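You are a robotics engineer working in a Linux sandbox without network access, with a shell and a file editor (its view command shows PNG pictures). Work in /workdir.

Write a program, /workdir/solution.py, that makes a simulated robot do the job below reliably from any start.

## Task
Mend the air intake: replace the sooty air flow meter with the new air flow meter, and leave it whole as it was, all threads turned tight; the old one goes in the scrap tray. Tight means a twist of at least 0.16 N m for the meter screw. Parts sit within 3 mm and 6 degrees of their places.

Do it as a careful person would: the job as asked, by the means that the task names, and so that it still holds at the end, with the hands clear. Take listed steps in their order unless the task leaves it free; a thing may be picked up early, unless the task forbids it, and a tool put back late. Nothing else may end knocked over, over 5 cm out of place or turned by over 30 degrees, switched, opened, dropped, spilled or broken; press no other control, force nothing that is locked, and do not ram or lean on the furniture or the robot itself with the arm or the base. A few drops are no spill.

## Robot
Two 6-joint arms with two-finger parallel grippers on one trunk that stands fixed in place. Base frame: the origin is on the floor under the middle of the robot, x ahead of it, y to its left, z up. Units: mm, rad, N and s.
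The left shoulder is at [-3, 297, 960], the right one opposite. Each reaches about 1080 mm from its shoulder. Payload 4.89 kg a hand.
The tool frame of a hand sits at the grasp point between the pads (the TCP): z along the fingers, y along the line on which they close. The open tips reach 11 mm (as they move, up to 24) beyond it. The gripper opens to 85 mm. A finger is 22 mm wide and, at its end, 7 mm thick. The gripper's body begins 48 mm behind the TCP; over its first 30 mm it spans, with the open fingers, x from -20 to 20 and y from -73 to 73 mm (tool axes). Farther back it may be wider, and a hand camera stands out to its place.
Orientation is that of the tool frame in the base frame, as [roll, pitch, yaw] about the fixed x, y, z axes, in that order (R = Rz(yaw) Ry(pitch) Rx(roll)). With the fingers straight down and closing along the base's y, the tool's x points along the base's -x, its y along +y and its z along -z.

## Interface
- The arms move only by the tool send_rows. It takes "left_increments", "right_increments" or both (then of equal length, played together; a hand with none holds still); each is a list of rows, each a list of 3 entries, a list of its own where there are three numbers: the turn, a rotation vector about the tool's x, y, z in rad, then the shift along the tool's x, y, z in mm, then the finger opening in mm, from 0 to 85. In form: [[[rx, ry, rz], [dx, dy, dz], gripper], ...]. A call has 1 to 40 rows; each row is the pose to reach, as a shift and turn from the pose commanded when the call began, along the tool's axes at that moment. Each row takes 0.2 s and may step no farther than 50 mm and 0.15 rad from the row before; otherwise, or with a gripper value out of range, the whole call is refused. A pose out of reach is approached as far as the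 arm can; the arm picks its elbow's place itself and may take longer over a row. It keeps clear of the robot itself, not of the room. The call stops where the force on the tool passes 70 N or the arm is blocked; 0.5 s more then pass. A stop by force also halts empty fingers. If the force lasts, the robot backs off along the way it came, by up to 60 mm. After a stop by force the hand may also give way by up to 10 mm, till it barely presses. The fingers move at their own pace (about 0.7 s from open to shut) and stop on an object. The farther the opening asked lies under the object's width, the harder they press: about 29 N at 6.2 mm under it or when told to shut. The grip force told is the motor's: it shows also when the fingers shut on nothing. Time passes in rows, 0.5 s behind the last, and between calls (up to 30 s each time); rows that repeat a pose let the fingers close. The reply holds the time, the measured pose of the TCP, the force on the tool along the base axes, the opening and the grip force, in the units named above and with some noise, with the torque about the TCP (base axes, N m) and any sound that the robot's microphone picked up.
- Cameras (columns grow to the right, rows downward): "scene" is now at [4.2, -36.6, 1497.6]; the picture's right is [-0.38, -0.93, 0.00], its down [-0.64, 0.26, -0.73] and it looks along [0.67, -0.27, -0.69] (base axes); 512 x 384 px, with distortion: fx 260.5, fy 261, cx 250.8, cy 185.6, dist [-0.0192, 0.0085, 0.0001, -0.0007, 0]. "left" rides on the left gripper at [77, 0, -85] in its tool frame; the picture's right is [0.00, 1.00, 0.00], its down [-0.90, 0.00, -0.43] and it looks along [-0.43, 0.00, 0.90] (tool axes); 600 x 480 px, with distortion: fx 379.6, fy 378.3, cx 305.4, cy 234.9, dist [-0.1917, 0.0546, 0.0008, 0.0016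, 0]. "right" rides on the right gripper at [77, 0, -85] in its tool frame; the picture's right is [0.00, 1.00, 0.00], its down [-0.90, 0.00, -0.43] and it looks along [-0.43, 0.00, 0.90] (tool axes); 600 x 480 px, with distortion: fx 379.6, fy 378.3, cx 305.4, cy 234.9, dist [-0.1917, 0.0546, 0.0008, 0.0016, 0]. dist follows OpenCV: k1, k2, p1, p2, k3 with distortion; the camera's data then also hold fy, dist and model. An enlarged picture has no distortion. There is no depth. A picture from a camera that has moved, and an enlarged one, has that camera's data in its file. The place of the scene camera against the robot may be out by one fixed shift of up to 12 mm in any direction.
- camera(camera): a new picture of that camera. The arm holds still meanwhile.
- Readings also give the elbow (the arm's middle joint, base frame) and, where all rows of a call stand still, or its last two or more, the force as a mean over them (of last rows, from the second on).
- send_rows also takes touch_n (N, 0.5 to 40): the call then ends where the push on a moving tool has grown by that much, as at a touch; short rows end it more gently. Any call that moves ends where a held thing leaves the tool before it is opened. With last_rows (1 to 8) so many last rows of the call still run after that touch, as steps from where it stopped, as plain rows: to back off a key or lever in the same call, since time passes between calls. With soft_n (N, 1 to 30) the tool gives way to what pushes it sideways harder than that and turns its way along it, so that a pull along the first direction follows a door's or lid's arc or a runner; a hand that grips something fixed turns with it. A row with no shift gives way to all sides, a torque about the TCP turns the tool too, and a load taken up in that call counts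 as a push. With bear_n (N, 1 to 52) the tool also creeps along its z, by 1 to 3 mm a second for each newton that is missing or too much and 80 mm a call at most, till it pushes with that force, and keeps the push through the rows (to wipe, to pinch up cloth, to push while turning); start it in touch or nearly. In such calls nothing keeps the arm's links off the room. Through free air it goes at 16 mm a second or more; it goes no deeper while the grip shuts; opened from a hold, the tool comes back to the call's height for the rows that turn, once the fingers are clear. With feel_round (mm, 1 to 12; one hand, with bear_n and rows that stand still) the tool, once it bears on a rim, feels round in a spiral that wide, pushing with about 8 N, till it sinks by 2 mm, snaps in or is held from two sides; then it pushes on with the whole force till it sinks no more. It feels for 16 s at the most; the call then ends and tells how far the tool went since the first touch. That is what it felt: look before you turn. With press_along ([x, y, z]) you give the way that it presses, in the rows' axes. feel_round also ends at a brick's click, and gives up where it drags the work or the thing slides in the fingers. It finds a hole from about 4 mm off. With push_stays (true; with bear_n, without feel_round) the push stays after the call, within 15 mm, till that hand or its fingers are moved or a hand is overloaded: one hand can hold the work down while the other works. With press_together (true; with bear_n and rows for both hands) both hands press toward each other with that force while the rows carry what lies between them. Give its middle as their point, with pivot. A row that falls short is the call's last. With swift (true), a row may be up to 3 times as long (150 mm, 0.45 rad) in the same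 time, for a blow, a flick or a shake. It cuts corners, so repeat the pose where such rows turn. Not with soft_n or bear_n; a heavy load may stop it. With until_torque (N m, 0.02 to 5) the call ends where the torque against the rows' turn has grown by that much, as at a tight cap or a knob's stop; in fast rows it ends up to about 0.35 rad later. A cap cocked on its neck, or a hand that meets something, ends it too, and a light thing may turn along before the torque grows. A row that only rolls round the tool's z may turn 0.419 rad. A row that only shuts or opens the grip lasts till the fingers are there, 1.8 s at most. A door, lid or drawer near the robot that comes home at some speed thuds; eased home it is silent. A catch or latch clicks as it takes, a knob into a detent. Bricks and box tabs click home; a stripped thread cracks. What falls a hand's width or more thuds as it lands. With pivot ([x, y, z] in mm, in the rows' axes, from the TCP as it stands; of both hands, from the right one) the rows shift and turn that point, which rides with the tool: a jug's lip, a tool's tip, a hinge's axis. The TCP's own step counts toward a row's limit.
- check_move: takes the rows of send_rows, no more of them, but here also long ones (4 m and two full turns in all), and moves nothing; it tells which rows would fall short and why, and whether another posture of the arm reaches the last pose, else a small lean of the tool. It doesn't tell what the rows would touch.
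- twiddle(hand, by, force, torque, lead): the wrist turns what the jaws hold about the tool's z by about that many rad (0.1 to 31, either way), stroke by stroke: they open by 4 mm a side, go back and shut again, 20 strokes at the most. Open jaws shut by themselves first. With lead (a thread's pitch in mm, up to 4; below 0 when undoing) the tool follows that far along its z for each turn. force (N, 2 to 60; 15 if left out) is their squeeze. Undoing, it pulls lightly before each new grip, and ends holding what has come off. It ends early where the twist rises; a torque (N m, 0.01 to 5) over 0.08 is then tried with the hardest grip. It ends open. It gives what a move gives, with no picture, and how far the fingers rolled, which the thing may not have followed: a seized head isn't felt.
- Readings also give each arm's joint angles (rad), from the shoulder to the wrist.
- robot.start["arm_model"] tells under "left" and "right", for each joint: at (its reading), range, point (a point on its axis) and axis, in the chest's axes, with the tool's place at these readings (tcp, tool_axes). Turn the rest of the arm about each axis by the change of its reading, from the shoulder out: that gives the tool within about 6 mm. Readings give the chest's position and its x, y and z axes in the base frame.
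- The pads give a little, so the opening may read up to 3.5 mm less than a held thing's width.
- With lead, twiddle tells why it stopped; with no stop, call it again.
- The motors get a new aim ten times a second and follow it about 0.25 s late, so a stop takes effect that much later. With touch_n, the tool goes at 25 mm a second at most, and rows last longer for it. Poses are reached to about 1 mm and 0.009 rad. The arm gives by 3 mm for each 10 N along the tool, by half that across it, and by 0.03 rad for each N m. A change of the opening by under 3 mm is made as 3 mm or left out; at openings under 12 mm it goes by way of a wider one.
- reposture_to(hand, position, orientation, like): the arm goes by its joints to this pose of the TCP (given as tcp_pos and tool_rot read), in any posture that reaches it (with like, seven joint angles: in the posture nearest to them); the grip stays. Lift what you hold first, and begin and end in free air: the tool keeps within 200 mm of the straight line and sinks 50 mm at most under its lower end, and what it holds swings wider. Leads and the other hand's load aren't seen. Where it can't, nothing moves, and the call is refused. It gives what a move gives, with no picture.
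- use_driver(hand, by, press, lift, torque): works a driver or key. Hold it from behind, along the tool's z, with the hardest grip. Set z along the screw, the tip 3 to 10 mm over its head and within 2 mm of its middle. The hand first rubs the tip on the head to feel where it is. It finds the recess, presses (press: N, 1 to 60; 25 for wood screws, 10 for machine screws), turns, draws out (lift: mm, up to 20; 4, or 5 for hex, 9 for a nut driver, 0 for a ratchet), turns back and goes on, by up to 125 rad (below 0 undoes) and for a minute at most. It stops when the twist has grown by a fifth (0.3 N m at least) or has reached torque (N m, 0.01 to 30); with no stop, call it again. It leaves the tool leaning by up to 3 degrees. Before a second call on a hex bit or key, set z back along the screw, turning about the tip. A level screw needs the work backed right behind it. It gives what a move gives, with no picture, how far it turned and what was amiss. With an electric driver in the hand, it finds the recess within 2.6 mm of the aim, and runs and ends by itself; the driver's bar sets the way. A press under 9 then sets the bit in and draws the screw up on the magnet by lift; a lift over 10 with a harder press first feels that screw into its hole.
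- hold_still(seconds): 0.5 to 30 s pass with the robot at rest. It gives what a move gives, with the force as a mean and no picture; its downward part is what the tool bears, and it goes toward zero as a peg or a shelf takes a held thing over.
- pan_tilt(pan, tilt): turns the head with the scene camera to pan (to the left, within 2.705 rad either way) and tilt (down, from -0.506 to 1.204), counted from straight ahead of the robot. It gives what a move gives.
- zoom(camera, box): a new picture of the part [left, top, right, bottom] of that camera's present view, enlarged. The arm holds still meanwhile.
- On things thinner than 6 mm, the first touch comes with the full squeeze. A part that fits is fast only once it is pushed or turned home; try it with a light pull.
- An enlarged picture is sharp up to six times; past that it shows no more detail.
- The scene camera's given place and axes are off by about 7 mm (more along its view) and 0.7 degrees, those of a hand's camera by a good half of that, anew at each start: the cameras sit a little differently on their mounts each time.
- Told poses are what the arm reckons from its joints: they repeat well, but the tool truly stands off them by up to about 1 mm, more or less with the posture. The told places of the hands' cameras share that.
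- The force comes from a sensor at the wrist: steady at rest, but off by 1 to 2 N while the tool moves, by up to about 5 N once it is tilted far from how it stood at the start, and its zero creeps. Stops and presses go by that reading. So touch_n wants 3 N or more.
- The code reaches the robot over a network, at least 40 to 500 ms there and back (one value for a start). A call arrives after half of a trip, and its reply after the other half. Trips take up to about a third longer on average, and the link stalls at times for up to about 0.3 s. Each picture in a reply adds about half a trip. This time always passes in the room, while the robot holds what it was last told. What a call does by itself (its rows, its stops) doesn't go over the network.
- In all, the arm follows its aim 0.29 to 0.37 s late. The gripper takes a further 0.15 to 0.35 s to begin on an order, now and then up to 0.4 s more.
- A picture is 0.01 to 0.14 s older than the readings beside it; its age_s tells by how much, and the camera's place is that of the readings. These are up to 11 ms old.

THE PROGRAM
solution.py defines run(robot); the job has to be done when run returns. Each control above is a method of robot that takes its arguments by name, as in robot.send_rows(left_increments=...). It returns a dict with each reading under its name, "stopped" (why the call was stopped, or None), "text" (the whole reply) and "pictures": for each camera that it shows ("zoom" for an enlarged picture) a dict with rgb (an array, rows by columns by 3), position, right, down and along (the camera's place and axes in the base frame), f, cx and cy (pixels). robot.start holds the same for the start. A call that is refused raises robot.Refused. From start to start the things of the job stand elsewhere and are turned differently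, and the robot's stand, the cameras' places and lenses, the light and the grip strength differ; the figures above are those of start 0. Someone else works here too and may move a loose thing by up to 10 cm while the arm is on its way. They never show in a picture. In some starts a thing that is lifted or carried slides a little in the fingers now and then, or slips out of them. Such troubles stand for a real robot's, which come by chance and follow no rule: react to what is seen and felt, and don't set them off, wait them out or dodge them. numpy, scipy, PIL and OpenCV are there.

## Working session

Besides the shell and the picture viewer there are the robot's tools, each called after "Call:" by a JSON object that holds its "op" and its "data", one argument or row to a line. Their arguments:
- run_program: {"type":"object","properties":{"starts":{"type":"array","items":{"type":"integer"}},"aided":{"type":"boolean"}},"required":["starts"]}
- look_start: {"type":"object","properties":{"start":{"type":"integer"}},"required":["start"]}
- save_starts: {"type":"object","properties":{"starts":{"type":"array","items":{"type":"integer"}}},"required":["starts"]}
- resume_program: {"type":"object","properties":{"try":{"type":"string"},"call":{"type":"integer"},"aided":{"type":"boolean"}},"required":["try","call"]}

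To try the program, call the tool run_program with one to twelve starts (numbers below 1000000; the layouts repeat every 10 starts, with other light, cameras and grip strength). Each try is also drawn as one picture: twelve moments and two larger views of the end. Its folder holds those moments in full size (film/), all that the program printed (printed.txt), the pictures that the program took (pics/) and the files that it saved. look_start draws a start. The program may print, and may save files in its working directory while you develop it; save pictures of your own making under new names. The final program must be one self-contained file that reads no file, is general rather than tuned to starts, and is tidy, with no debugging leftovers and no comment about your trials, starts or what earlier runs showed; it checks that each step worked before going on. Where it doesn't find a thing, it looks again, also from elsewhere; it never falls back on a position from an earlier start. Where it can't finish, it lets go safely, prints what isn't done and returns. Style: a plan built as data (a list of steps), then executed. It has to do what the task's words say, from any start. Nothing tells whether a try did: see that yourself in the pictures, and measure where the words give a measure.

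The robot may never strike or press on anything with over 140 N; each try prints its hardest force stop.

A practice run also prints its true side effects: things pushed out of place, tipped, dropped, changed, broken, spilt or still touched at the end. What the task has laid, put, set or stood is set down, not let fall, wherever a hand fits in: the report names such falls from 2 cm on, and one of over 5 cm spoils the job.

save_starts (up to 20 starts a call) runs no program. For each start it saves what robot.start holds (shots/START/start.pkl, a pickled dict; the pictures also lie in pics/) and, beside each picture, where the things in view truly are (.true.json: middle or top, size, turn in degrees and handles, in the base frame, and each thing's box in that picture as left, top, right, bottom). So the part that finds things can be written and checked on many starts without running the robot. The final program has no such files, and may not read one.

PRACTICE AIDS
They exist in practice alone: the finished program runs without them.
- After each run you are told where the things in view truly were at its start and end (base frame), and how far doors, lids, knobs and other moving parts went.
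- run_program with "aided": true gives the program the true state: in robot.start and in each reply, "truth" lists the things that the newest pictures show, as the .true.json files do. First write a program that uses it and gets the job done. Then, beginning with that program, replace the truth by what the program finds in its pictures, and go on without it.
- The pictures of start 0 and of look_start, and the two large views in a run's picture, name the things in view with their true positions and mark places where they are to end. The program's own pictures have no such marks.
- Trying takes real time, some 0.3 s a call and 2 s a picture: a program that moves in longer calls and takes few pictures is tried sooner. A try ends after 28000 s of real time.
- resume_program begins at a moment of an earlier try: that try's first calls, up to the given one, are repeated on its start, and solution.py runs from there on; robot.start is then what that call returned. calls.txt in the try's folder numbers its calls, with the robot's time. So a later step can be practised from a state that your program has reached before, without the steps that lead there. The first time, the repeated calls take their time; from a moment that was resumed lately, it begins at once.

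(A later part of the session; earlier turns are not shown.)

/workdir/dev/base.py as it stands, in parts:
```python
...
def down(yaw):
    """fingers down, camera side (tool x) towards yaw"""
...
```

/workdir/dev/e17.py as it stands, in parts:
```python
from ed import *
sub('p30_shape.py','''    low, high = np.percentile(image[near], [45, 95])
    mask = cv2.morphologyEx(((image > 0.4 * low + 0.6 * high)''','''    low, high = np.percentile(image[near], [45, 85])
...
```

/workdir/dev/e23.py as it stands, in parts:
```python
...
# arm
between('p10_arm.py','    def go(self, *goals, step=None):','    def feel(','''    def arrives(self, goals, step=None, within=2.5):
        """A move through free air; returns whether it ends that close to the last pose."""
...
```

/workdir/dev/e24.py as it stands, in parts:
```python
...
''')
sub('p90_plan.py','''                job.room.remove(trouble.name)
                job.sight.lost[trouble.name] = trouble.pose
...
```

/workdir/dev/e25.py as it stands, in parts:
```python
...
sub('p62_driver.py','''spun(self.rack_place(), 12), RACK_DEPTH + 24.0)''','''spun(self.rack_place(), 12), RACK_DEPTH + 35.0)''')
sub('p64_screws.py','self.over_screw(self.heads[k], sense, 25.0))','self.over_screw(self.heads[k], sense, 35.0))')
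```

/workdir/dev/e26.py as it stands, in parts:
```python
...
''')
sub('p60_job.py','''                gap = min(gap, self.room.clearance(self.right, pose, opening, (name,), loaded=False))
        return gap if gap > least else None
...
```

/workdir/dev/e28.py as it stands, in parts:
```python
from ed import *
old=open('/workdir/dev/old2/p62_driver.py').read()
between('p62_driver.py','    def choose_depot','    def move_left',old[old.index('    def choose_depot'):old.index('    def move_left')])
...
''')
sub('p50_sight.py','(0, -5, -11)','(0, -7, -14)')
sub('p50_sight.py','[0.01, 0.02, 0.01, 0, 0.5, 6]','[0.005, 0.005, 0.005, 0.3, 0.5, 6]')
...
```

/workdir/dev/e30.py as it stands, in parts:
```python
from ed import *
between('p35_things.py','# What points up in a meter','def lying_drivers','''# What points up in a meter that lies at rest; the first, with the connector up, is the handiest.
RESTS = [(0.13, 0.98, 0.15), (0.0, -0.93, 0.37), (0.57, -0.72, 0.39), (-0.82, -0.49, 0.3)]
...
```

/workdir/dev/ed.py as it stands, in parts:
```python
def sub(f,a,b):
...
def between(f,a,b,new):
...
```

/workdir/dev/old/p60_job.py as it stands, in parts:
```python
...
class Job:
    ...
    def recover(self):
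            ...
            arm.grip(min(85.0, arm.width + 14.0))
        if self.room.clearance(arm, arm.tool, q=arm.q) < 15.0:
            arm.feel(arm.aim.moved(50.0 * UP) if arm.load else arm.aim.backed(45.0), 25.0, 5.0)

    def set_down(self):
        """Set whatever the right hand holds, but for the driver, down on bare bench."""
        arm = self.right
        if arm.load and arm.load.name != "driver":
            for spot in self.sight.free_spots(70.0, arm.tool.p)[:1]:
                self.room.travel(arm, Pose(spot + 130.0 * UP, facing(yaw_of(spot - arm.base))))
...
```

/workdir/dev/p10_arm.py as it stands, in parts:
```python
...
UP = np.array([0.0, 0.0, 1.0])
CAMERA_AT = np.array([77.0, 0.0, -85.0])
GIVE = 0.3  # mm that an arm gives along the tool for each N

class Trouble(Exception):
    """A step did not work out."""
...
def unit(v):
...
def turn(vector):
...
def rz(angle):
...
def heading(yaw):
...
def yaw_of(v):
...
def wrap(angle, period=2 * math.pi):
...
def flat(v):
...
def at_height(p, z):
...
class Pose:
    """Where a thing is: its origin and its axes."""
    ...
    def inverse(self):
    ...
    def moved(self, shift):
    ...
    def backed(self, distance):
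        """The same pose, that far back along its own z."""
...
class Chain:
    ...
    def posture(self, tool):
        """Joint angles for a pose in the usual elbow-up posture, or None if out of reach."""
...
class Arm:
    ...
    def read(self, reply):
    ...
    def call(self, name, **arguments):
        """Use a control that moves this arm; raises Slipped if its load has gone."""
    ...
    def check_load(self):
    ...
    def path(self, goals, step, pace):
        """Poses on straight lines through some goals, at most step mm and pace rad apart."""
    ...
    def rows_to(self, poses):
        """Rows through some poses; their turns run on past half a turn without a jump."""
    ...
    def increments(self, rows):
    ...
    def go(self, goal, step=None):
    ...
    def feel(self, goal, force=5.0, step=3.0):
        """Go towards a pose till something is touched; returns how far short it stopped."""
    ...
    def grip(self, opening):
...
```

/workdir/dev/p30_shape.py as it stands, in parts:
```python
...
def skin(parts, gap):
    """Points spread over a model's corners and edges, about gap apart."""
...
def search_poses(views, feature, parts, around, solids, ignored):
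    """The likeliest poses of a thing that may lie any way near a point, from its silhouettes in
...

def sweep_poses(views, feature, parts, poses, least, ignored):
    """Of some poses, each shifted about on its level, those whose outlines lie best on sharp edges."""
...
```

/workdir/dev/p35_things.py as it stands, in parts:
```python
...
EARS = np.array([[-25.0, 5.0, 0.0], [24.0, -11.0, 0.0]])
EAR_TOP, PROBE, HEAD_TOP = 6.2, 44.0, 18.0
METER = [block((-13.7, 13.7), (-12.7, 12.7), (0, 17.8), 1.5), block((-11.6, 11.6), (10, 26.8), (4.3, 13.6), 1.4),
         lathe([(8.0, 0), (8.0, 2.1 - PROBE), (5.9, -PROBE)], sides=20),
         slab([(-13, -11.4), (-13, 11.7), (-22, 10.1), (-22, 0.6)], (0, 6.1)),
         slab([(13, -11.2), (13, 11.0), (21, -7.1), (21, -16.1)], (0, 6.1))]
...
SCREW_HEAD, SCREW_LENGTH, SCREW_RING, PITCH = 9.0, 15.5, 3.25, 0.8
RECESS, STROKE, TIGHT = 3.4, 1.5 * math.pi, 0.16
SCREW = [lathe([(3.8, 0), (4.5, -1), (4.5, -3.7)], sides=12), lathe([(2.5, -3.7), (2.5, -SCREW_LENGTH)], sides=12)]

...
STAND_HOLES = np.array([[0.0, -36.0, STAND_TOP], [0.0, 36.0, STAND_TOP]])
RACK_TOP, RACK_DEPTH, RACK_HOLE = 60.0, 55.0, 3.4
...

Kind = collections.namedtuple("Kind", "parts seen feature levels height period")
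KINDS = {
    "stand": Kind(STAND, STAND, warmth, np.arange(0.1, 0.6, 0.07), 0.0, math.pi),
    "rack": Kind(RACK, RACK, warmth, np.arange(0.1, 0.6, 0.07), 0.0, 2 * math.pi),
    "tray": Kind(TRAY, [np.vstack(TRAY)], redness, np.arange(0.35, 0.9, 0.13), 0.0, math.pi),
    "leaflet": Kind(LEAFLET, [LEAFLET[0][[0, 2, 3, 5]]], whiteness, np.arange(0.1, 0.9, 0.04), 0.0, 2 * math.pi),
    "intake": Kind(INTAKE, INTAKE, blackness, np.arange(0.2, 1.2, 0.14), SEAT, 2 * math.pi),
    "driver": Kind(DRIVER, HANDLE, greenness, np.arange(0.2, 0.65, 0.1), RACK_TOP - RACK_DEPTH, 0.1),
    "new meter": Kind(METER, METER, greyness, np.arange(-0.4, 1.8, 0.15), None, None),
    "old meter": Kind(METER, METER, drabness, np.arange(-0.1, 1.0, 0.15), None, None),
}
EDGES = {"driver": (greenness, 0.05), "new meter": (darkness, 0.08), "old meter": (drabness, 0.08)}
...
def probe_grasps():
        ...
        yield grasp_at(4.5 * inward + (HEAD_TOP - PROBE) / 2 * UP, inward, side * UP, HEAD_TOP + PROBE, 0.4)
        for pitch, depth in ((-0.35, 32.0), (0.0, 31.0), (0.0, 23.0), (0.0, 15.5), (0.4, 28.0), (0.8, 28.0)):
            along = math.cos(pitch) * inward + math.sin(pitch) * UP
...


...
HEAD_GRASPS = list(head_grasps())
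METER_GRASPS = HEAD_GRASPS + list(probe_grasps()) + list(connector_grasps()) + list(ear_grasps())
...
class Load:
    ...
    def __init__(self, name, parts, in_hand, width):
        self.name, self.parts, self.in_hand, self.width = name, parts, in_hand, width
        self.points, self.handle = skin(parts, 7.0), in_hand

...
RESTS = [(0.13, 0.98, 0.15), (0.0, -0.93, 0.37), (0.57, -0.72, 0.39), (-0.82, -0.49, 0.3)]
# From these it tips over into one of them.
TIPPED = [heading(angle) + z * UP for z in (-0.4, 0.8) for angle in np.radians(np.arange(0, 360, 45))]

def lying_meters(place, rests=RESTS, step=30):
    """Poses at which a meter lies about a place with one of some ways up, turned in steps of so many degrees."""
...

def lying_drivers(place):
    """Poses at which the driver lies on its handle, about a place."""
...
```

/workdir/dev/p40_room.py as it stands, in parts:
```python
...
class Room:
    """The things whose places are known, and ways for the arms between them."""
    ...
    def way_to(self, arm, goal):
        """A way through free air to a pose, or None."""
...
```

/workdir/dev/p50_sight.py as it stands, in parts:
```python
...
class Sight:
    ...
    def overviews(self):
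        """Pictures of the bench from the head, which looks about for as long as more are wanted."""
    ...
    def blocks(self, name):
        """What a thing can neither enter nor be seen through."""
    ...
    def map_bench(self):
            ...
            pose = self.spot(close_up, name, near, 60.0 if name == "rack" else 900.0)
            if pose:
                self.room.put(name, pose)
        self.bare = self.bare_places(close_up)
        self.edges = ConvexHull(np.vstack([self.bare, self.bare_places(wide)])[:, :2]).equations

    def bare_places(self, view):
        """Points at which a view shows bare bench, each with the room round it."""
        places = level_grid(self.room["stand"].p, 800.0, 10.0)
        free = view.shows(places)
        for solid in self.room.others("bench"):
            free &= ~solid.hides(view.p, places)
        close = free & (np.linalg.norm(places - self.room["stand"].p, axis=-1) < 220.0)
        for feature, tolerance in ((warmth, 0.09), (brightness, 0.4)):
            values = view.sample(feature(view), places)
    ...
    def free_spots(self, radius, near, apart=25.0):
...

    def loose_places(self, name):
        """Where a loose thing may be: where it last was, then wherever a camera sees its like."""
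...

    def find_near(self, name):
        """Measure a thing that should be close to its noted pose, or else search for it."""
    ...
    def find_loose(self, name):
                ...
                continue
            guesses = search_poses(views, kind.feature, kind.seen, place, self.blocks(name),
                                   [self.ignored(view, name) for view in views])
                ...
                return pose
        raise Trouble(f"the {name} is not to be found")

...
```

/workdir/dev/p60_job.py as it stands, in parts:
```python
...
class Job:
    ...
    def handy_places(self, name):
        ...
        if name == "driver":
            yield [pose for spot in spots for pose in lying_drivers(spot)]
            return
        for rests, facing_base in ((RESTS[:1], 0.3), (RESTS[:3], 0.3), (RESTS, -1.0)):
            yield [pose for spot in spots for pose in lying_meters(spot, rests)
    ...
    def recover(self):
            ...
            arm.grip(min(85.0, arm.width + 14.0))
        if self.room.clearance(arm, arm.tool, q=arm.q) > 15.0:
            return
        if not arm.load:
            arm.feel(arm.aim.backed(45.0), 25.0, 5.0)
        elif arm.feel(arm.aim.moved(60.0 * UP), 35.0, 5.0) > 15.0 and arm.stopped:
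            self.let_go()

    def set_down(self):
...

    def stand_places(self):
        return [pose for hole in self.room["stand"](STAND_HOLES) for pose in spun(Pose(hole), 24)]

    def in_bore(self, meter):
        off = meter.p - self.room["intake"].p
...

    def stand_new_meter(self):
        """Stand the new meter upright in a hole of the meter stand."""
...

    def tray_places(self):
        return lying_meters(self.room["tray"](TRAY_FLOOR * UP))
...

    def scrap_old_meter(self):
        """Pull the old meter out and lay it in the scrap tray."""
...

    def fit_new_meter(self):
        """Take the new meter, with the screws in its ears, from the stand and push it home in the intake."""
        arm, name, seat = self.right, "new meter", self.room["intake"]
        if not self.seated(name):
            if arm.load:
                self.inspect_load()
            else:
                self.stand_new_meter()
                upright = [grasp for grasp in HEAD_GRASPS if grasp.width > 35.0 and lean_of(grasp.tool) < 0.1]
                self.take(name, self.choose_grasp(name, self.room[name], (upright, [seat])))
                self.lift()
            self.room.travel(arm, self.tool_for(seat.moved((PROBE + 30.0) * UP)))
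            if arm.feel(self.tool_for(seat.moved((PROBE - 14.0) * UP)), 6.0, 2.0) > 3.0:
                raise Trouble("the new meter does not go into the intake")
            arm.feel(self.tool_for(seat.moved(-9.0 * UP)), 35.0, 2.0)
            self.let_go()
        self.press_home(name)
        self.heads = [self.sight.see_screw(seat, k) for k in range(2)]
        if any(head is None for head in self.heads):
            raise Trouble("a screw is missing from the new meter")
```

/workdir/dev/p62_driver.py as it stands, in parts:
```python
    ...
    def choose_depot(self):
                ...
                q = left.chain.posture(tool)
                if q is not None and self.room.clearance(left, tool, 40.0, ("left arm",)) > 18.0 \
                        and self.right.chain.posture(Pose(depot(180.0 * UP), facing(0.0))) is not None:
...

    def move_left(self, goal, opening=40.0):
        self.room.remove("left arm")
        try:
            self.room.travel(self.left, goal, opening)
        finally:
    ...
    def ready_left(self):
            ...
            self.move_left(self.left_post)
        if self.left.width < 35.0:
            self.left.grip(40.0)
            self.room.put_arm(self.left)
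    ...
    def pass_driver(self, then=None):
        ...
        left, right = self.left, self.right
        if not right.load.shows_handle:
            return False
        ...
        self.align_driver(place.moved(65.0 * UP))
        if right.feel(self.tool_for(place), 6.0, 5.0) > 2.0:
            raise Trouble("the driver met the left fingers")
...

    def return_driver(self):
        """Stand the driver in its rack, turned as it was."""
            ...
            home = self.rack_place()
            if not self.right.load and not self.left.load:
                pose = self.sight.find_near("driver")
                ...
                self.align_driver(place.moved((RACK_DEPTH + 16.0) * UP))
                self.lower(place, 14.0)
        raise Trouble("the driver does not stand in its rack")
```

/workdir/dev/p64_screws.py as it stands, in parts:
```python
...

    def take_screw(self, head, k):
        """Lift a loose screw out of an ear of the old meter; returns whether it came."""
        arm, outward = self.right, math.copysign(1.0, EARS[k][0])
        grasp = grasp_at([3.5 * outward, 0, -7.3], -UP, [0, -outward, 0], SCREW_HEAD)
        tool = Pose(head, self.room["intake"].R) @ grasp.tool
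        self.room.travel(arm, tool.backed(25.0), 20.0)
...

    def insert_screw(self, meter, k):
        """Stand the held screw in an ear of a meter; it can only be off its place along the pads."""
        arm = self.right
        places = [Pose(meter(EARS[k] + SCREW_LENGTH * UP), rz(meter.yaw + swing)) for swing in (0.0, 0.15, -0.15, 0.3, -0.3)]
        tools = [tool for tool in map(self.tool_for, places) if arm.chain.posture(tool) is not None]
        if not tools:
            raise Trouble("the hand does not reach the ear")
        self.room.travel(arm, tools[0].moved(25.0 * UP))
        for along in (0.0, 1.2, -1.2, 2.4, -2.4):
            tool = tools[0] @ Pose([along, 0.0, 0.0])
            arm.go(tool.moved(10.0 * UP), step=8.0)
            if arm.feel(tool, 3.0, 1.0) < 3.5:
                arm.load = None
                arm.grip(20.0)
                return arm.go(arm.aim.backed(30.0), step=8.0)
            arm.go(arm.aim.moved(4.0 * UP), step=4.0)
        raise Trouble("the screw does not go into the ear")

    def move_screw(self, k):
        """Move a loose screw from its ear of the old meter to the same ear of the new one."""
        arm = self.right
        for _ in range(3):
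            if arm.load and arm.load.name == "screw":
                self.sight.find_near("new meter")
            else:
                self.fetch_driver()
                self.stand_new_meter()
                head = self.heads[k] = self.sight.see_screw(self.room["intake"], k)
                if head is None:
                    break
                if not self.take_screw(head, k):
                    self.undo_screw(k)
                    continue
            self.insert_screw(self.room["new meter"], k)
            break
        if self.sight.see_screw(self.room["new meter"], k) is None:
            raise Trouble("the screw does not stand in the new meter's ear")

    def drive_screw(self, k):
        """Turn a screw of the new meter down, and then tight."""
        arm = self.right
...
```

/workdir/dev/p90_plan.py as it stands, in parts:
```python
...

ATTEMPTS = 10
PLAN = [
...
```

```bash
cd /workdir/dev; cat > e31.py <<'E'
from ed import *
# ---- things
between('p35_things.py','def lying_drivers',None,'''def lying_drivers(place, tilt):
    """Poses at which the driver lies about a place: on its handle, or with only its tip down."""
    height = max(14.0, 70.0 * math.cos(tilt))
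    return [Pose(place + height * UP, rz(yaw) @ turn([tilt, 0, 0]) @ rz(roll)) @ Pose(-70.0 * UP)
            for yaw, roll in itertools.product(np.radians(np.arange(0, 360, 30)), repeat=2)]
''')
sub('p35_things.py','''# From these it tips over into one of them.
''','''ON_ITS_HEAD = (0.01, 0.0, -1.0)
# From these it tips over into one of the rests, unless it leans on something.
''')
sub('p35_things.py','(0.4, 28.0), (0.8, 28.0)):','(0.4, 28.0), (0.8, 28.0), (1.25, 32.0)):')
sub('p35_things.py','self.points, self.handle = skin(parts, 7.0), in_hand','self.points, self.handle, self.passes = skin(parts, 7.0), in_hand, 0')
sub('p35_things.py','''Kind = collections''','''NEW, OLD = "new meter", "old meter"
Kind = collections''')
import re
for f in ('p35_things.py','p50_sight.py','p60_job.py','p64_screws.py'):
    s=open(f).read().replace('"new meter"','NEW').replace('"old meter"','OLD').replace('NEW, OLD = NEW, OLD','NEW, OLD = "new meter", "old meter"'); open(f,'w').write(s)

# ---- sight
between('p50_sight.py','    def loose_places','    def find_near','''    def places_about(self, name, centre, count):
        """Where the hand's camera sees the like of a thing, from high over a place."""
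        for _ in self.room.tour(self.arm, at_height(centre, self.level + 60.0), 330.0, 12, count, skip=(name,)):
            yield from self.blobs_like(self.eye.picture(), name)[:2]

    def loose_places(self, name):
        """Where a loose thing may be: where it last was, then wherever a camera sees its like."""
        middle = np.vstack(KINDS[name].seen).mean(axis=0)
        if name in self.room:
            yield self.room[name](middle)
        last = self.room[name] if name in self.room else self.lost.get(name, self.room["stand"])
        yield from self.places_about(name, last(middle), 2)
        for view in self.overviews():
            yield from self.blobs_like(view, name)[:3] + self.blobs_like(self.head.wide, name)[:3]
        for other in ("intake", "rack", "stand"):
            if other in self.room:
                yield from self.places_about(name, self.room[other].p, 3)
        for centre in self.free_spots(30.0, last.p, 230.0):
            yield from self.places_about(name, centre, 1)

    def guesses(self, name, views, place):
        """Sets of poses at which some views may show a thing near a place, the likelier first."""
        kind, ignored = KINDS[name], [self.ignored(view, name) for view in views]
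        poses = search_poses(views, kind.feature, kind.seen, place, self.blocks(name), ignored)
        poses = [pose for guess in poses[:1 if name == "driver" else 3] for pose in self.variants(name, guess)]
        if name == "driver":
            yield poses
            return
        poses += [Pose(hole, rz(yaw)) for hole in self.room["stand"](STAND_HOLES)
                  if np.linalg.norm(flat(hole - place)) < 30.0 for yaw in np.radians(np.arange(0, 360, 30))]
        for more, rests, step in ((poses, RESTS + [ON_ITS_HEAD], 12), ([], TIPPED, 20)):
            lying = lying_meters(at_height(place, self.level), rests, step)
            yield more + sweep_poses(views, *EDGES[name], METER, lying, ignored)

''')
sub('p30_shape.py','def sweep_poses(views, feature, parts, poses, least, ignored)','def sweep_poses(views, feature, least, parts, poses, ignored)')
between('p50_sight.py','            guesses = search_poses(views, kind.feature','        raise Trouble(f"the {name} is not to be found")','''            for guesses in self.guesses(name, views, place):
                fits = [self.fit(views, name, pose) for pose in guesses]
                fits = [fit for fit in fits if fit[0](np.vstack(kind.parts))[:, 2].min() > self.level - 4.0]
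                pose, share = max(fits + [(None, 0.0)], key=lambda fit: fit[1])
                if share > 0.5 and np.linalg.norm(pose(middle) - place) < 50.0:
                    if name == "driver" and name in self.room:
                        turned = yaw_of(pose.R.T @ self.room[name].R[:, 0])
                        pose = pose @ Pose(np.zeros(3), rz(turned - wrap(turned, math.pi / 3)))
                    self.room.put(name, pose)
                    return pose
                if share < 0.2:
                    break
''')
sub('p50_sight.py','if name == NEW and self.in_stand(noted):','if self.in_stand(noted):')
sub('p50_sight.py','''            if pose:
                self.room.put(name, pose)
                yield pose
''','''            if pose:
                self.note_standing(name, pose)
                yield pose

    def note_standing(self, name, pose):
        """Note the pose of a standing thing; meters go along with the stand."""
        if name == "stand":
            old = self.room[name]
            pose = Pose(pose.p, rz(old.yaw + wrap(pose.yaw - old.yaw, math.pi)))
            for meter in [meter for meter in (NEW, OLD) if meter in self.room and self.in_stand(self.room[meter])]:
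                self.room.put(meter, pose @ old.inverse() @ self.room[meter])
        self.room.put(name, pose)
''')
sub('p50_sight.py','''                    self.room.put(name, pose)
                    return pose
        raise Trouble(f"the {name} is not to be seen")''','''                    self.note_standing(name, pose)
                    return self.room[name]
        raise Trouble(f"the {name} is not to be seen")''')

# ---- job
sub('p60_job.py','''            yield [pose for spot in spots for pose in lying_drivers(spot)]
            return
        for rests, facing_base in ((RESTS[:1], 0.3), (RESTS[:3], 0.3), (RESTS, -1.0)):''','''            for tilt in np.radians([90, 65]):
                yield [pose for spot in spots for pose in lying_drivers(spot, tilt)]
            return
        for rests, facing_base in ((RESTS[:1], 0.3), (RESTS[:3], 0.3), (RESTS, -1.0), (TIPPED, -1.0)):''')
sub('p60_job.py','''        if self.room.clearance(arm, arm.tool, q=arm.q) > 15.0:
            return
        if not arm.load:
            arm.feel(arm.aim.backed(45.0), 25.0, 5.0)
        elif arm.feel(arm.aim.moved(60.0 * UP), 35.0, 5.0) > 15.0 and arm.stopped:
            self.let_go()
''','''        if self.room.clearance(arm, arm.tool, q=arm.q) < 15.0:
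            if not arm.load:
                arm.feel(arm.aim.backed(45.0), 25.0, 5.0)
            elif arm.feel(arm.aim.moved(60.0 * UP), 35.0, 5.0) > 15.0 and arm.stopped:
                self.let_go()
        if not arm.load and arm.opening < 40.0 and self.room.clearance(arm, arm.tool, 60.0, q=arm.q) > 15.0:
            arm.grip(60.0)
''')
between('p60_job.py','    def stand_places','    def in_bore','''    def stand_places(self, name):
        """Upright poses in the stand; beside the other meter, only those that leave room round the ears."""
        stand, other = self.room["stand"], OLD if name == NEW else NEW
        places = [pose for hole in stand(STAND_HOLES) for pose in spun(Pose(hole), 24)]
        if other not in self.room or not self.sight.in_stand(self.room[other]):
            return places
        return [pose for pose in places if np.linalg.norm(pose.p - self.room[other].p) > 30.0
                and abs(pose.R @ unit(EARS[1] - EARS[0]) @ stand.R[:, 1]) < 0.55]

''')
between('p60_job.py','    def stand_new_meter','    def tray_places','''    def locate(self, name):
        """The pose of a meter, from a fresh look unless it is in the intake."""
        if not self.seated(name):
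            return self.sight.find_near(name)
        if self.room[name].p[2] > self.room["intake"].p[2] + 1.0:
            self.press_home(name)
        return self.room[name]

    def stand_meter(self, name):
        """Stand a meter upright in a hole of the meter stand."""
        arm, places = self.right, functools.partial(self.stand_places, name)
        for _ in range(5):
            if arm.load:
                self.lay_handier()
            if self.sight.in_stand(self.locate(name)):
                return
            self.pick_up(name, HEAD_GRASPS, places())
            place = self.bring_over("stand", places, PROBE + 26.0)
            if place and abs(arm.width - arm.load.width) < 1.5:
                self.lower(place, 18.0)
        raise Trouble(f"the {name} does not stand in the stand")

''')
between('p60_job.py','    def scrap_old_meter',None,'''    def fit_new_meter(self):
        """Take the new meter from the stand and push it home in the intake."""
        arm, seat = self.right, self.room["intake"]
        if not self.seated(NEW):
            if arm.load:
                self.inspect_load()
            else:
                self.stand_meter(NEW)
                upright = [grasp for grasp in HEAD_GRASPS if lean_of(grasp.tool) < 0.1]
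                self.take(NEW, self.choose_grasp(NEW, self.room[NEW], (upright, [seat])))
                self.lift()
            self.room.travel(arm, self.tool_for(seat.moved((PROBE + 30.0) * UP)))
            if arm.feel(self.tool_for(seat.moved((PROBE - 14.0) * UP)), 6.0, 2.0) > 3.0:
                raise Trouble("the new meter does not go into the intake")
            arm.feel(self.tool_for(seat.moved(-9.0 * UP)), 35.0, 2.0)
            self.let_go()
        self.press_home(NEW)

    def scrap_old_meter(self):
        """Lay the old meter in the scrap tray."""
        for _ in range(4):
            if not self.right.load:
                if self.sight.tray_holds_meter() and OLD not in self.sight.lost:
                    return
                self.locate(OLD)
                self.pick_up(OLD, METER_GRASPS, self.tray_places())
            place = self.bring_over("tray", self.tray_places, 50.0)
            if place:
                self.lower(place, 20.0)
            else:
                self.lay_handier()
        raise Trouble("the old meter does not lie in the tray")
''')

# ---- driver
s=open('p62_driver.py').read()
s=s.replace('left, tool, 40.0, ("left arm",)','left, tool, WIDE, ("left arm",)').replace('def move_left(self, goal, opening=40.0)','def move_left(self, goal)').replace('travel(self.left, goal, opening)','travel(self.left, goal, WIDE)').replace('left.grip(40.0)','left.grip(WIDE)').replace('self.left.width < 35.0','self.left.width < WIDE - 5.0')
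open('p62_driver.py','w').write(s)
sub('p10_arm.py','GIVE = 0.3','WIDE = 66.0  # the opening with which the left hand waits for the driver\nGIVE = 0.3')
sub('p62_driver.py','if not right.load.shows_handle:','if not right.load.shows_handle or right.load.passes > 1:')
sub('p62_driver.py','''        if right.feel(self.tool_for(place), 6.0, 5.0) > 2.0:''','''        right.load.passes += 1
        if right.feel(self.tool_for(place), 6.0, 5.0) > 2.0:''')
sub('p62_driver.py','''    def return_driver(self):''','''    def sink_driver(self, place):
        """Lower the driver into the rack's hole; where it catches, try again close by."""
        arm = self.right
        for radius, count in ((0.0, 1), (1.8, 6), (3.6, 10), (6.0, 12)):
            for angle in np.linspace(0.0, 2 * math.pi, count, endpoint=False):
                there = place.moved(radius * heading(angle))
                over = self.tool_for(there.moved((RACK_DEPTH + 7.0) * UP))
                arm.go(over, step=8.0)
                if arm.feel(self.tool_for(there.moved((RACK_DEPTH - 20.0) * UP)), 6.0, 2.5) < 3.0:
                    return self.lower(there, 14.0)
                arm.go(over, step=8.0)
        raise Trouble("the driver does not go into the rack's hole")

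    def return_driver(self):''')
sub('p62_driver.py','''                self.lower(place, 14.0)
        raise Trouble("the driver does not stand''','''                self.sink_driver(place)
        raise Trouble("the driver does not stand''')
sub('p62_driver.py','if not self.right.load and not self.left.load:','if "driver" in self.room and not self.left.load:')

# ---- screws
sub('p64_screws.py','''    def take_screw(self, head, k):
        """Lift a loose screw out of an ear of the old meter; returns whether it came."""''','''    def take_screw(self, meter, k):
        """Lift a loose screw out of an ear of a meter; returns whether it came."""''')
sub('p64_screws.py','tool = Pose(head, self.room["intake"].R) @ grasp.tool','''tools = [Pose(self.heads[k], rz(meter.yaw + swing)) @ grasp.tool for swing in SWINGS]
        tool = self.first_in_reach(tools)''')
between('p64_screws.py','    def insert_screw','    def drive_screw','''    def insert_screw(self, meter, k):
        """Stand the held screw in an ear of a meter; where it catches, try again close by."""
        arm = self.right
        first = self.first_in_reach([self.tool_for(Pose(meter(EARS[k] + SCREW_LENGTH * UP), rz(meter.yaw + swing)))
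                                     for swing in SWINGS])
        self.room.travel(arm, first.moved(25.0 * UP))
        shifts = itertools.product((0.0, 1.2, -1.2, 2.4, -2.4), (0.0, 1.0, -1.0))
        for along, across in sorted(shifts, key=lambda shift: abs(shift[0]) + 1.5 * abs(shift[1])):
            tool = first @ Pose([along, across, 0.0])
            arm.go(tool.moved(10.0 * UP), step=8.0)
            if arm.feel(tool, 3.0, 1.0) < 3.5:
                arm.load = None
                arm.grip(20.0)
                return arm.go(arm.aim.backed(30.0), step=8.0)
            arm.go(arm.aim.moved(4.0 * UP), step=4.0)
        raise Trouble("the screw does not go into the ear")

    def move_screw(self, k, source, target):
        """Move a loose screw from its ear of one meter to the same ear of the other."""
        arm = self.right
        for _ in range(3):
            if arm.load and arm.load.name == "screw":
                self.locate(target)
            else:
                self.fetch_driver()
                self.locate(target)
                self.heads[k] = self.sight.see_screw(self.room[source], k)
                if self.heads[k] is None:
                    self.heads[k] = self.sight.see_screw(self.locate(source), k)
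                if self.heads[k] is None:
                    break
                if not self.take_screw(self.room[source], k):
                    if self.seated(source):
                        self.undo_screw(k)
                    continue
            self.insert_screw(self.room[target], k)
            break
        self.heads[k] = self.sight.see_screw(self.room[target], k)
        if self.heads[k] is None:
            raise Trouble(f"the screw does not stand in the {target}'s ear")

''')
sub('p64_screws.py','''    def take_screw(self, meter, k):''','''    def first_in_reach(self, tools):
        for tool in tools:
            if self.right.chain.posture(tool) is not None:
                return tool
        raise Trouble("the hand does not reach the ear")

    def take_screw(self, meter, k):''')
sub('p35_things.py','SCREW = [lathe','SWINGS = (0.0, 0.15, -0.15, 0.3, -0.3)  # how far the fingers may be turned about a screw in an ear\nSCREW = [lathe')

between('p90_plan.py','ATTEMPTS = 10',None,'''# A meter is never carried with loose screws in its ears: they wait in the other one meanwhile.
PLAN = [
    ("look over the bench", Job.survey),
    ("calibrate the hand's camera", Job.calibrate),
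    ("find the old meter in the intake", Job.find_seat),
    ("stand the new meter in the meter stand", Job.stand_meter, NEW),
    ("choose where to pass the driver", Job.choose_depot),
    ("bring the left hand there", Job.ready_left),
    ("fetch the driver", Job.fetch_driver),
    ("undo the first screw", Job.undo_screw, 0),
    ("undo the second screw", Job.undo_screw, 1),
    ("park the first screw in the new meter", Job.move_screw, 0, OLD, NEW),
    ("park the second screw in the new meter", Job.move_screw, 1, OLD, NEW),
    ("stand the old meter in the meter stand", Job.stand_meter, OLD),
    ("park the first screw in the old meter", Job.move_screw, 0, NEW, OLD),
    ("park the second screw in the old meter", Job.move_screw, 1, NEW, OLD),
    ("push the new meter home", Job.fit_new_meter),
    ("set the first screw in the new meter", Job.move_screw, 0, OLD, NEW),
    ("set the second screw in the new meter", Job.move_screw, 1, OLD, NEW),
    ("drive the first screw tight", Job.drive_screw, 0),
    ("drive the second screw tight", Job.drive_screw, 1),
    ("stand the driver in its rack", Job.return_driver),
    ("lay the old meter in the scrap tray", Job.scrap_old_meter),
    ("take the hands clear", Job.clear_hands),
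]
GIVE_UP = [
    ("set down what is held", Job.set_down),
    ("stand the driver in its rack", Job.return_driver),
    ("take the hands clear", Job.clear_hands),
]
ATTEMPTS, ALIKE = 30, 7


def carry_out(job, title, step, *arguments):
    """Do one step, again after a trouble unless the same one keeps coming; returns whether it worked."""
    troubles = collections.Counter()
    while sum(troubles.values()) < ATTEMPTS and ALIKE not in troubles.values():
        try:
            if troubles:
                job.recover()
            step(job, *arguments)
            return True
        except Exception as trouble:
            print(f"{title}: {trouble}")
            troubles[str(trouble)] += 1
            if isinstance(trouble, Slipped):
                job.lose(trouble.name, trouble.pose)
    return False


def run(robot):
    job = Job(robot)
    for number, step in enumerate(PLAN):
        if not carry_out(job, *step):
            tidied = [step for step in GIVE_UP if carry_out(job, *step)]
            print("Not done: " + "; ".join(step[0] for step in PLAN[number:] if step not in tidied) + ".")
            return
    print("Done.")
''')
E
python3 e31.py && python3 build.py dev att=30 && python3 t49.py | head -20; python3 -m pyflakes ../solution.py 2>&1 | head
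```

```text
2598 lines
[970.66, -255.83, 758.46] 102 30 Counter({16.0: 29, 23.2: 1}) 51.16416600000002
    16.0 [-0.692 -0.085  0.717] inf [inf, inf, inf, np.float64(0.21549776702055382)]
    16.0 [-0.313 -0.038  0.949] inf [inf, inf, inf, np.float64(0.7993515681766147)]
    16.0 [-0.292 -0.118  0.949] inf [inf, inf, inf, np.float64(0.8494353714006351)]
    16.0 [-0.252 -0.19   0.949] inf [inf, inf, inf, np.float64(0.8223797731169967)]
    16.0 [-0.194 -0.248  0.949] inf [inf, inf, inf, np.float64(0.8212060535400425)]
    16.0 [-0.123 -0.29   0.949] inf [inf, inf, inf, np.float64(0.8804050326272284)]
[946.27, -218.37, 758.96] 102 35 Counter({16.0: 34, 23.2: 1}) 69.36580199999992
    16.0 [-0.312  0.044  0.949] inf [inf, inf, inf, np.float64(0.8007589524857095)]
    16.0 [-0.692 -0.085  0.717] inf [inf, inf, inf, np.float64(0.21549776702055382)]
    16.0 [-0.313 -0.038  0.949] inf [inf, inf, inf, np.float64(0.7993515681766147)]
    16.0 [-0.292 -0.118  0.949] inf [inf, inf, inf, np.float64(0.8494353714006351)]
    16.0 [-0.252 -0.19   0.949] inf [inf, inf, inf, np.float64(0.8223797731169967)]
    16.0 [-0.194 -0.248  0.949] inf [inf, inf, inf, np.float64(0.8212060535400425)]
[650, -300, 758.5] 102 82 Counter({16.0: 81, 23.2: 1}) 52.03249999999997
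    16.0 [0.692 0.085 0.717] inf [inf, inf, inf, np.float64(0.2170035833442291)]
    16.0 [0.313 0.038 0.949] inf [inf, inf, inf, np.float64(0.8010685354402604)]
    16.0 [0.646 0.261 0.717] inf [inf, inf, inf, np.float64(0.3131980214330196)]
    16.0 [0.292 0.118 0.949] inf [inf, inf, inf, np.float64(0.8516499660813158)]
    16.0 [0.556 0.419 0.717] inf [inf, inf, inf, np.float64(0.2228172934887829)]
python3.13: No module named pyflakes
```

```bash
cd /workdir/dev; cat > drops.py <<'E'
PAD = 0
_rng = np.random.default_rng(int(time.time() * 1000) % 1000003)
_take = Job.take
DROP = dict(due=None, n=0)
def take_(s, name, grasp):
    _take(s, name, grasp)
    DROP['due'] = int(_rng.integers(0, 2)) if _rng.random() < P_DROP and DROP['n'] < MAX_DROPS else None
Job.take = take_
_travel = Room.travel
def travel_(s, arm, goal, opening=None):
    if arm.side == 'right' and arm.load and arm.load.name != 'screw' and DROP['due'] is not None:
        if DROP['due'] > 0 and arm.load.name == 'driver' and _rng.random() < 0.5: DROP['due'] -= 1
        else:
            way = s.way_to(arm, goal)
            if way:
                DROP['due'] = None; DROP['n'] += 1
                poses = arm.path(way, 32.0, 0.14)[:38]; k = int(_rng.integers(0, len(poses)))
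                inc = arm.increments(arm.rows_to(poses[:k + 4]))
                load, arm.load = arm.load, None
                for row in inc['right_increments'][k:]: row[2] = float(min(85.0, load.width + 12.0))
                arm.call('send_rows', **inc); arm.grip(0.0); arm.load = load
                say('TEST DROP', load.name, arm.tool)
                arm.check_load()
    return _travel(s, arm, goal, opening)
Room.travel = travel_
P_DROP, MAX_DROPS = 0.4, 5
E
python3 build.py dev att=30 extra=drops.py
```

```text
2624 lines
```

Call:
{"op": "run_program", "data": {
  "starts": [200,202,207],
  "aided": true
}}

```text
start 200: the program ran to its end; ended at 1648 s after 929 calls; force stops 0; side effects: none; picture: runs/047_start200/film.png
truly, at the start (base frame, mm): new air flow meter middle [630.0, -183.0, 777.0], turned 97.0 degrees; meter screw middle [799.0, -248.0, 837.0], turned -45.0 degrees; meter screw middle [822.0, -294.0, 837.0], turned -45.0 degrees; sooty air flow meter middle [816.0, -265.0, 822.0], turned -45.0 degrees; scrap tray top [926.0, -513.0, 744.0], turned -47.0 degrees; meter stand middle [615.0, -119.0, 765.0], turned -34.0 degrees; leaflet middle [929.0, -25.0, 873.0], turned -29.0 degrees
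truly, at the end (base frame, mm): new air flow meter middle [816.0, -265.0, 822.0], turned -45.0 degrees; meter screw middle [799.0, -248.0, 838.0], turned 175.0 degrees; meter screw middle [822.0, -294.0, 838.0], turned 157.0 degrees; sooty air flow meter middle [936.0, -520.0, 758.0], turned 60.0 degrees; scrap tray top [926.0, -513.0, 744.0], turned -47.0 degrees
8.3] f=[-0.2  0.7 -0.5] m=[-0.12  0.    0.  ] w=26.9 q5=0.31 
[ 891 1582.7]      stop: stopped in row 18 (right hand): the force on the tool changed by as much as was asked; the commanded pose now lies on the row's line, as far along as the tool g
[ 891 1582.7] feel [P([1029.9  -397.19  845.4 ] y156.3 t160.0), 5.00, 2.50] -> 7.70 r p=[1029.8 -397.4  853.1] f=[0.8 0.3 1.2] m=[-0.07  0.1   0.  ] w=26.9 q5=0.30 
[ 892 1584.6]   grip [40.90] -> 40.70 r p=[1029.8 -397.3  853.1] f=[0.4 0.5 0. ] m=[-0.09  0.08  0.  ] w=40.7 q5=0.30 
[ 893 1586.5] let_go [] -> None  
[ 899 1593.8] find_near [driver] -> P([1032.9  -399.19  745.05] y-22.2 t0.4)  
[ 899 1593.8]      shares [0.92]
[ 899 1593.8] ==== 20 lay the old meter in the scrap tray
[ 902 1596.5]   find_standing [tray] -> P([ 925.97 -514.67  740.14] y133.2 t0.0)  
[ 903 1596.5] tray_holds_meter [] -> False  
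[ 909 1607.1] find_near [old meter] -> P([635.15 -88.93 790.14] y-43.8 t0.0)  
[ 909 1607.1]      shares [0.7, 0.63]
[ 909 1607.1] choose_grasp  -> G(w28.0 z[ 0.    0.5  -0.87] y[-1.  0.  0.])  
[ 912 1612.3]   still_there [old meter] -> True  
[ 912 1612.3]        shares [0.94]
[ 913 1615.9]   feel [P([629.08 -95.24 823.99] y-133.8 t150.0), 6.00, 5.00] -> 0.12 r p=[628.8 -94.8 824.2] f=[ 0.6 -0.1 -0.6] m=[-0.04  0.1   0.02] w=40.7 q5=-0.54 
[ 914 1617.7]   grip [0.00] -> 27.90 r p=[629.1 -95.1 824.3] f=[ 0.6 -0.2 -0.5] m=[-0.01  0.09  0.01] w=27.9 q5=-0.54 
[ 914 1617.7] take [old meter, G(w28.0 z[ 0.    0.5  -0.87] y[-1.  0.  0.])] -> None  
[ 915 1622.1] feel [P([629.03 -95.12 909.11] y-133.8 t150.1), 15.00, 5.00] -> 0.41 r p=[629.1 -95.  908.7] f=[ 0.8  0.  -1.7] m=[-0.03  0.1   0.01] w=27.9 q5=-0.54 
[ 915 1622.1] place_for_load  -> P([ 917.11 -508.98  767.06] y60.0 t68.3)  
[ 918 1627.6] still_stands [tray] -> True  
[ 919 1633.0]      stop: stopped in row 22 (right hand): the force on the tool changed by as much as was asked; the commanded pose now lies on the row's line, as far along as the tool g
[ 919 1633.0] feel [P([ 892.46 -494.75  779.67] y-30.0 t141.7), 5.00, 2.50] -> 12.53 r p=[ 893.  -494.7  792.2] f=[0.2 0.7 1.2] m=[-0.16 -0.06 -0.02] w=27.9 q5=-2.88 
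[ 920 1634.6]   grip [41.90] -> 41.60 r p=[ 892.7 -494.7  791.9] f=[-0.2  1.  -0.3] m=[-0.15 -0.03 -0.02] w=41.6 q5=-2.88 
[ 921 1636.5] let_go [] -> None  
[ 924 1640.0]   find_standing [tray] -> P([ 926.36 -514.29  740.14] y133.3 t0.0)  
[ 925 1640.0] tray_holds_meter [] -> True  
[ 925 1640.0] ==== 21 take the hands clear
[ 929 1647.9] end

start 202: the program ran to its end; ended at 1294 s after 946 calls; force stops 0; side effects: meter driver is still touched; picture: runs/047_start202/film.png
truly, at the start (base frame, mm): new air flow meter middle [893.0, 51.0, 755.0], turned -134.0 degrees; meter screw middle [870.0, -177.0, 837.0], turned -45.0 degrees; meter screw middle [893.0, -223.0, 837.0], turned -45.0 degrees; sooty air flow meter middle [887.0, -194.0, 822.0], turned -45.0 degrees; scrap tray top [966.0, -405.0, 744.0], turned -33.0 degrees; meter stand middle [772.0, 24.0, 765.0], turned -38.0 degrees
truly, at the end (base frame, mm): new air flow meter middle [746.0, -8.0, 777.0], turned 120.0 degrees; meter screw middle [757.0, -29.0, 798.0], turned 60.0 degrees; meter screw middle [763.0, 54.0, 793.0], turned 121.0 degrees; sooty air flow meter middle [887.0, -194.0, 822.0], turned -45.0 degrees; scrap tray top [966.0, -405.0, 744.0], turned -33.0 degrees; green screwdriver middle [633.0, 224.0, 868.0], turned -13.0 degrees; meter stand middle [772.0, 24.0, 765.0], turned -38.0 degrees; leaflet middle [1144.0, 37.0, 873.0], turned -37.0 degrees
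ot stand in the new meter's ear
[ 637  907.2] recover [] -> None  
[ 644  915.4] find_near [new meter] -> P([749.69  -5.36 789.01] y119.5 t0.0)  
[ 644  915.4]      shares [0.83, 0.76]
[ 662  938.4] see_screw [P([ 883.53 -198.2   834.01] y-44.9 t0.0), 1] -> None  
[ 680  961.5] see_screw [P([ 883.53 -198.2   834.01] y-44.9 t0.0), 1] -> None  
[ 698  983.0] see_screw [P([749.69  -5.36 789.01] y119.5 t0.0), 1] -> None  
park the second screw in the new meter: the screw does not stand in the new meter's ear
[ 699  985.4] recover [] -> None  
[ 706  993.8] find_near [new meter] -> P([749.69  -5.45 789.01] y119.3 t0.0)  
[ 706  993.8]      shares [0.78, 0.7]
[ 724 1016.8] see_screw [P([ 883.53 -198.2   834.01] y-44.9 t0.0), 1] -> None  
[ 742 1039.8] see_screw [P([ 883.53 -198.2   834.01] y-44.9 t0.0), 1] -> None  
[ 760 1060.2] see_screw [P([749.69  -5.45 789.01] y119.3 t0.0), 1] -> None  
park the second screw in the new meter: the screw does not stand in the new meter's ear
[ 761 1062.6] recover [] -> None  
[ 768 1072.1] find_near [new meter] -> P([749.59  -5.43 789.01] y119.5 t0.0)  
[ 768 1072.1]      shares [0.85, 0.75]
[ 786 1095.0] see_screw [P([ 883.53 -198.2   834.01] y-44.9 t0.0), 1] -> None  
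[ 804 1117.9] see_screw [P([ 883.53 -198.2   834.01] y-44.9 t0.0), 1] -> None  
[ 822 1139.3] see_screw [P([749.59  -5.43 789.01] y119.5 t0.0), 1] -> None  
park the second screw in the new meter: the screw does not stand in the new meter's ear
[ 823 1141.8] recover [] -> None  
[ 830 1150.1] find_near [new meter] -> P([749.5   -5.2  789.01] y119.7 t0.0)  
[ 830 1150.1]      shares [0.84, 0.73]
[ 848 1172.8] see_screw [P([ 883.53 -198.2   834.01] y-44.9 t0.0), 1] -> None  
[ 866 1195.6] see_screw [P([ 883.53 -198.2   834.01] y-44.9 t0.0), 1] -> None  
[ 884 1217.3] see_screw [P([749.5   -5.2  789.01] y119.7 t0.0), 1] -> None  
park the second screw in the new meter: the screw does not stand in the new meter's ear
[ 885 1219.7] recover [] -> None  
[ 892 1227.9] find_near [new meter] -> P([749.55  -5.27 789.01] y119.5 t0.0)  
[ 892 1227.9]      shares [0.85, 0.75]
[ 910 1250.5] see_screw [P([ 883.53 -198.2   834.01] y-44.9 t0.0), 1] -> None  
[ 928 1273.7] see_screw [P([ 883.53 -198.2   834.01] y-44.9 t0.0), 1] -> None  
[ 946 1293.4] see_screw [P([749.55  -5.27 789.01] y119.5 t0.0), 1] -> None  
park the second screw in the new meter: the screw does not stand in the new meter's ear
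[ 946 1293.4] FAILED park the second screw in the new meter
[ 946 1293.4] end

start 207: the program ran to its end; ended at 343 s after 738 calls; force stops 0; side effects: meter driver is still touched; picture: runs/047_start207/film.png
truly, at the start (base frame, mm): new air flow meter middle [667.0, -104.0, 757.0], turned -103.0 degrees; meter screw middle [870.0, -177.0, 837.0], turned -45.0 degrees; sooty air flow meter middle [887.0, -194.0, 822.0], turned -45.0 degrees; scrap tray top [973.0, -417.0, 744.0], turned -37.0 degrees; meter stand middle [726.0, -33.0, 765.0], turned -72.0 degrees
truly, at the end (base frame, mm): new air flow meter middle [688.0, -46.0, 777.0], turned 120.0 degrees; sooty air flow meter middle [887.0, -194.0, 822.0], turned -45.0 degrees; scrap tray top [973.0, -417.0, 744.0], turned -37.0 degrees; green screwdriver middle [585.0, 137.0, 868.0], turned -128.0 degrees; meter stand middle [726.0, -33.0, 765.0], turned -72.0 degrees
[ 732  334.6]   check_move False P([ 528.54  192.11 1028.4 ] y136.7 t144.0) right hand would fall short: row 10, 11, 12 (row 10: the arm would meet the other arm; short by 14.0 mm and 0.401 rad; no clear posture reaches the last pose from here; it does with the tool turned by [0.367, 0.384, 0.0] rad about the base axes)
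[ 733  334.6]   check_move False P([ 528.54  192.11 1028.4 ] y136.7 t144.0) right hand would fall short: row 10, 11, 12 (row 10: the arm would meet the other arm; short by 14.0 mm and 0.401 rad; no clear posture reaches the last pose from here; it does with the tool turned by [0.367, 0.384, 0.0] rad about the base axes)
[ 734  334.6]   check_move False P([ 528.54  192.11 1028.4 ] y136.7 t144.0) right hand would fall short: row 10, 11, 12 (row 10: the arm would meet the other arm; short by 14.0 mm and 0.401 rad; no clear posture reaches the last pose from here; it does with the tool turned by [0.367, 0.384, 0.0] rad about the base axes)
[ 735  334.6]   check_move False P([ 528.54  192.11 1028.4 ] y136.7 t144.0) right hand would fall short: row 10, 11, 12 (row 10: the arm would meet the other arm; short by 11.0 mm and 0.332 rad; no clear posture reaches the last pose from here; it does with the tool turned by [0.367, 0.384, 0.0] rad about the base axes)
[ 736  334.6]   check_move False P([ 528.54  192.11 1028.4 ] y136.7 t144.0) right hand would fall short: row 9, 10, 11, 12 (row 9: the arm would meet the other arm; short by 8.0 mm and 0.105 rad; no clear posture reaches the last pose from here; it does with the tool turned by [0.367, 0.384, 0.0] rad about the base axes)
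[ 737  334.6]   check_move False P([ 528.54  192.11 1028.4 ] y136.7 t144.0) right hand would fall short: row 9, 10, 11, 12 (row 9: the arm would meet the other arm; short by 4.0 mm and 0.07 rad; no clear posture reaches the last pose from here; it does with the tool turned by [0.367, 0.384, 0.0] rad about the base axes)
[ 738  334.6]   check_move False P([ 528.54  192.11 1028.4 ] y136.7 t144.0) right hand would fall short: row 10, 11, 12 (row 10: the arm would meet the other arm; short by 19.0 mm and 0.332 rad; no clear posture reaches the last pose from here; it does with the tool turned by [0.367, 0.384, 0.0] rad about the base axes)
[ 738  334.6] find_near RAISED the hand's camera gets no view of [586. 138. 891.]
[ 738  334.6]      shares []
undo the first screw: the hand's camera gets no view of [586. 138. 891.]
[ 738  334.6] FAILED undo the first screw
[ 738  334.6] end
```

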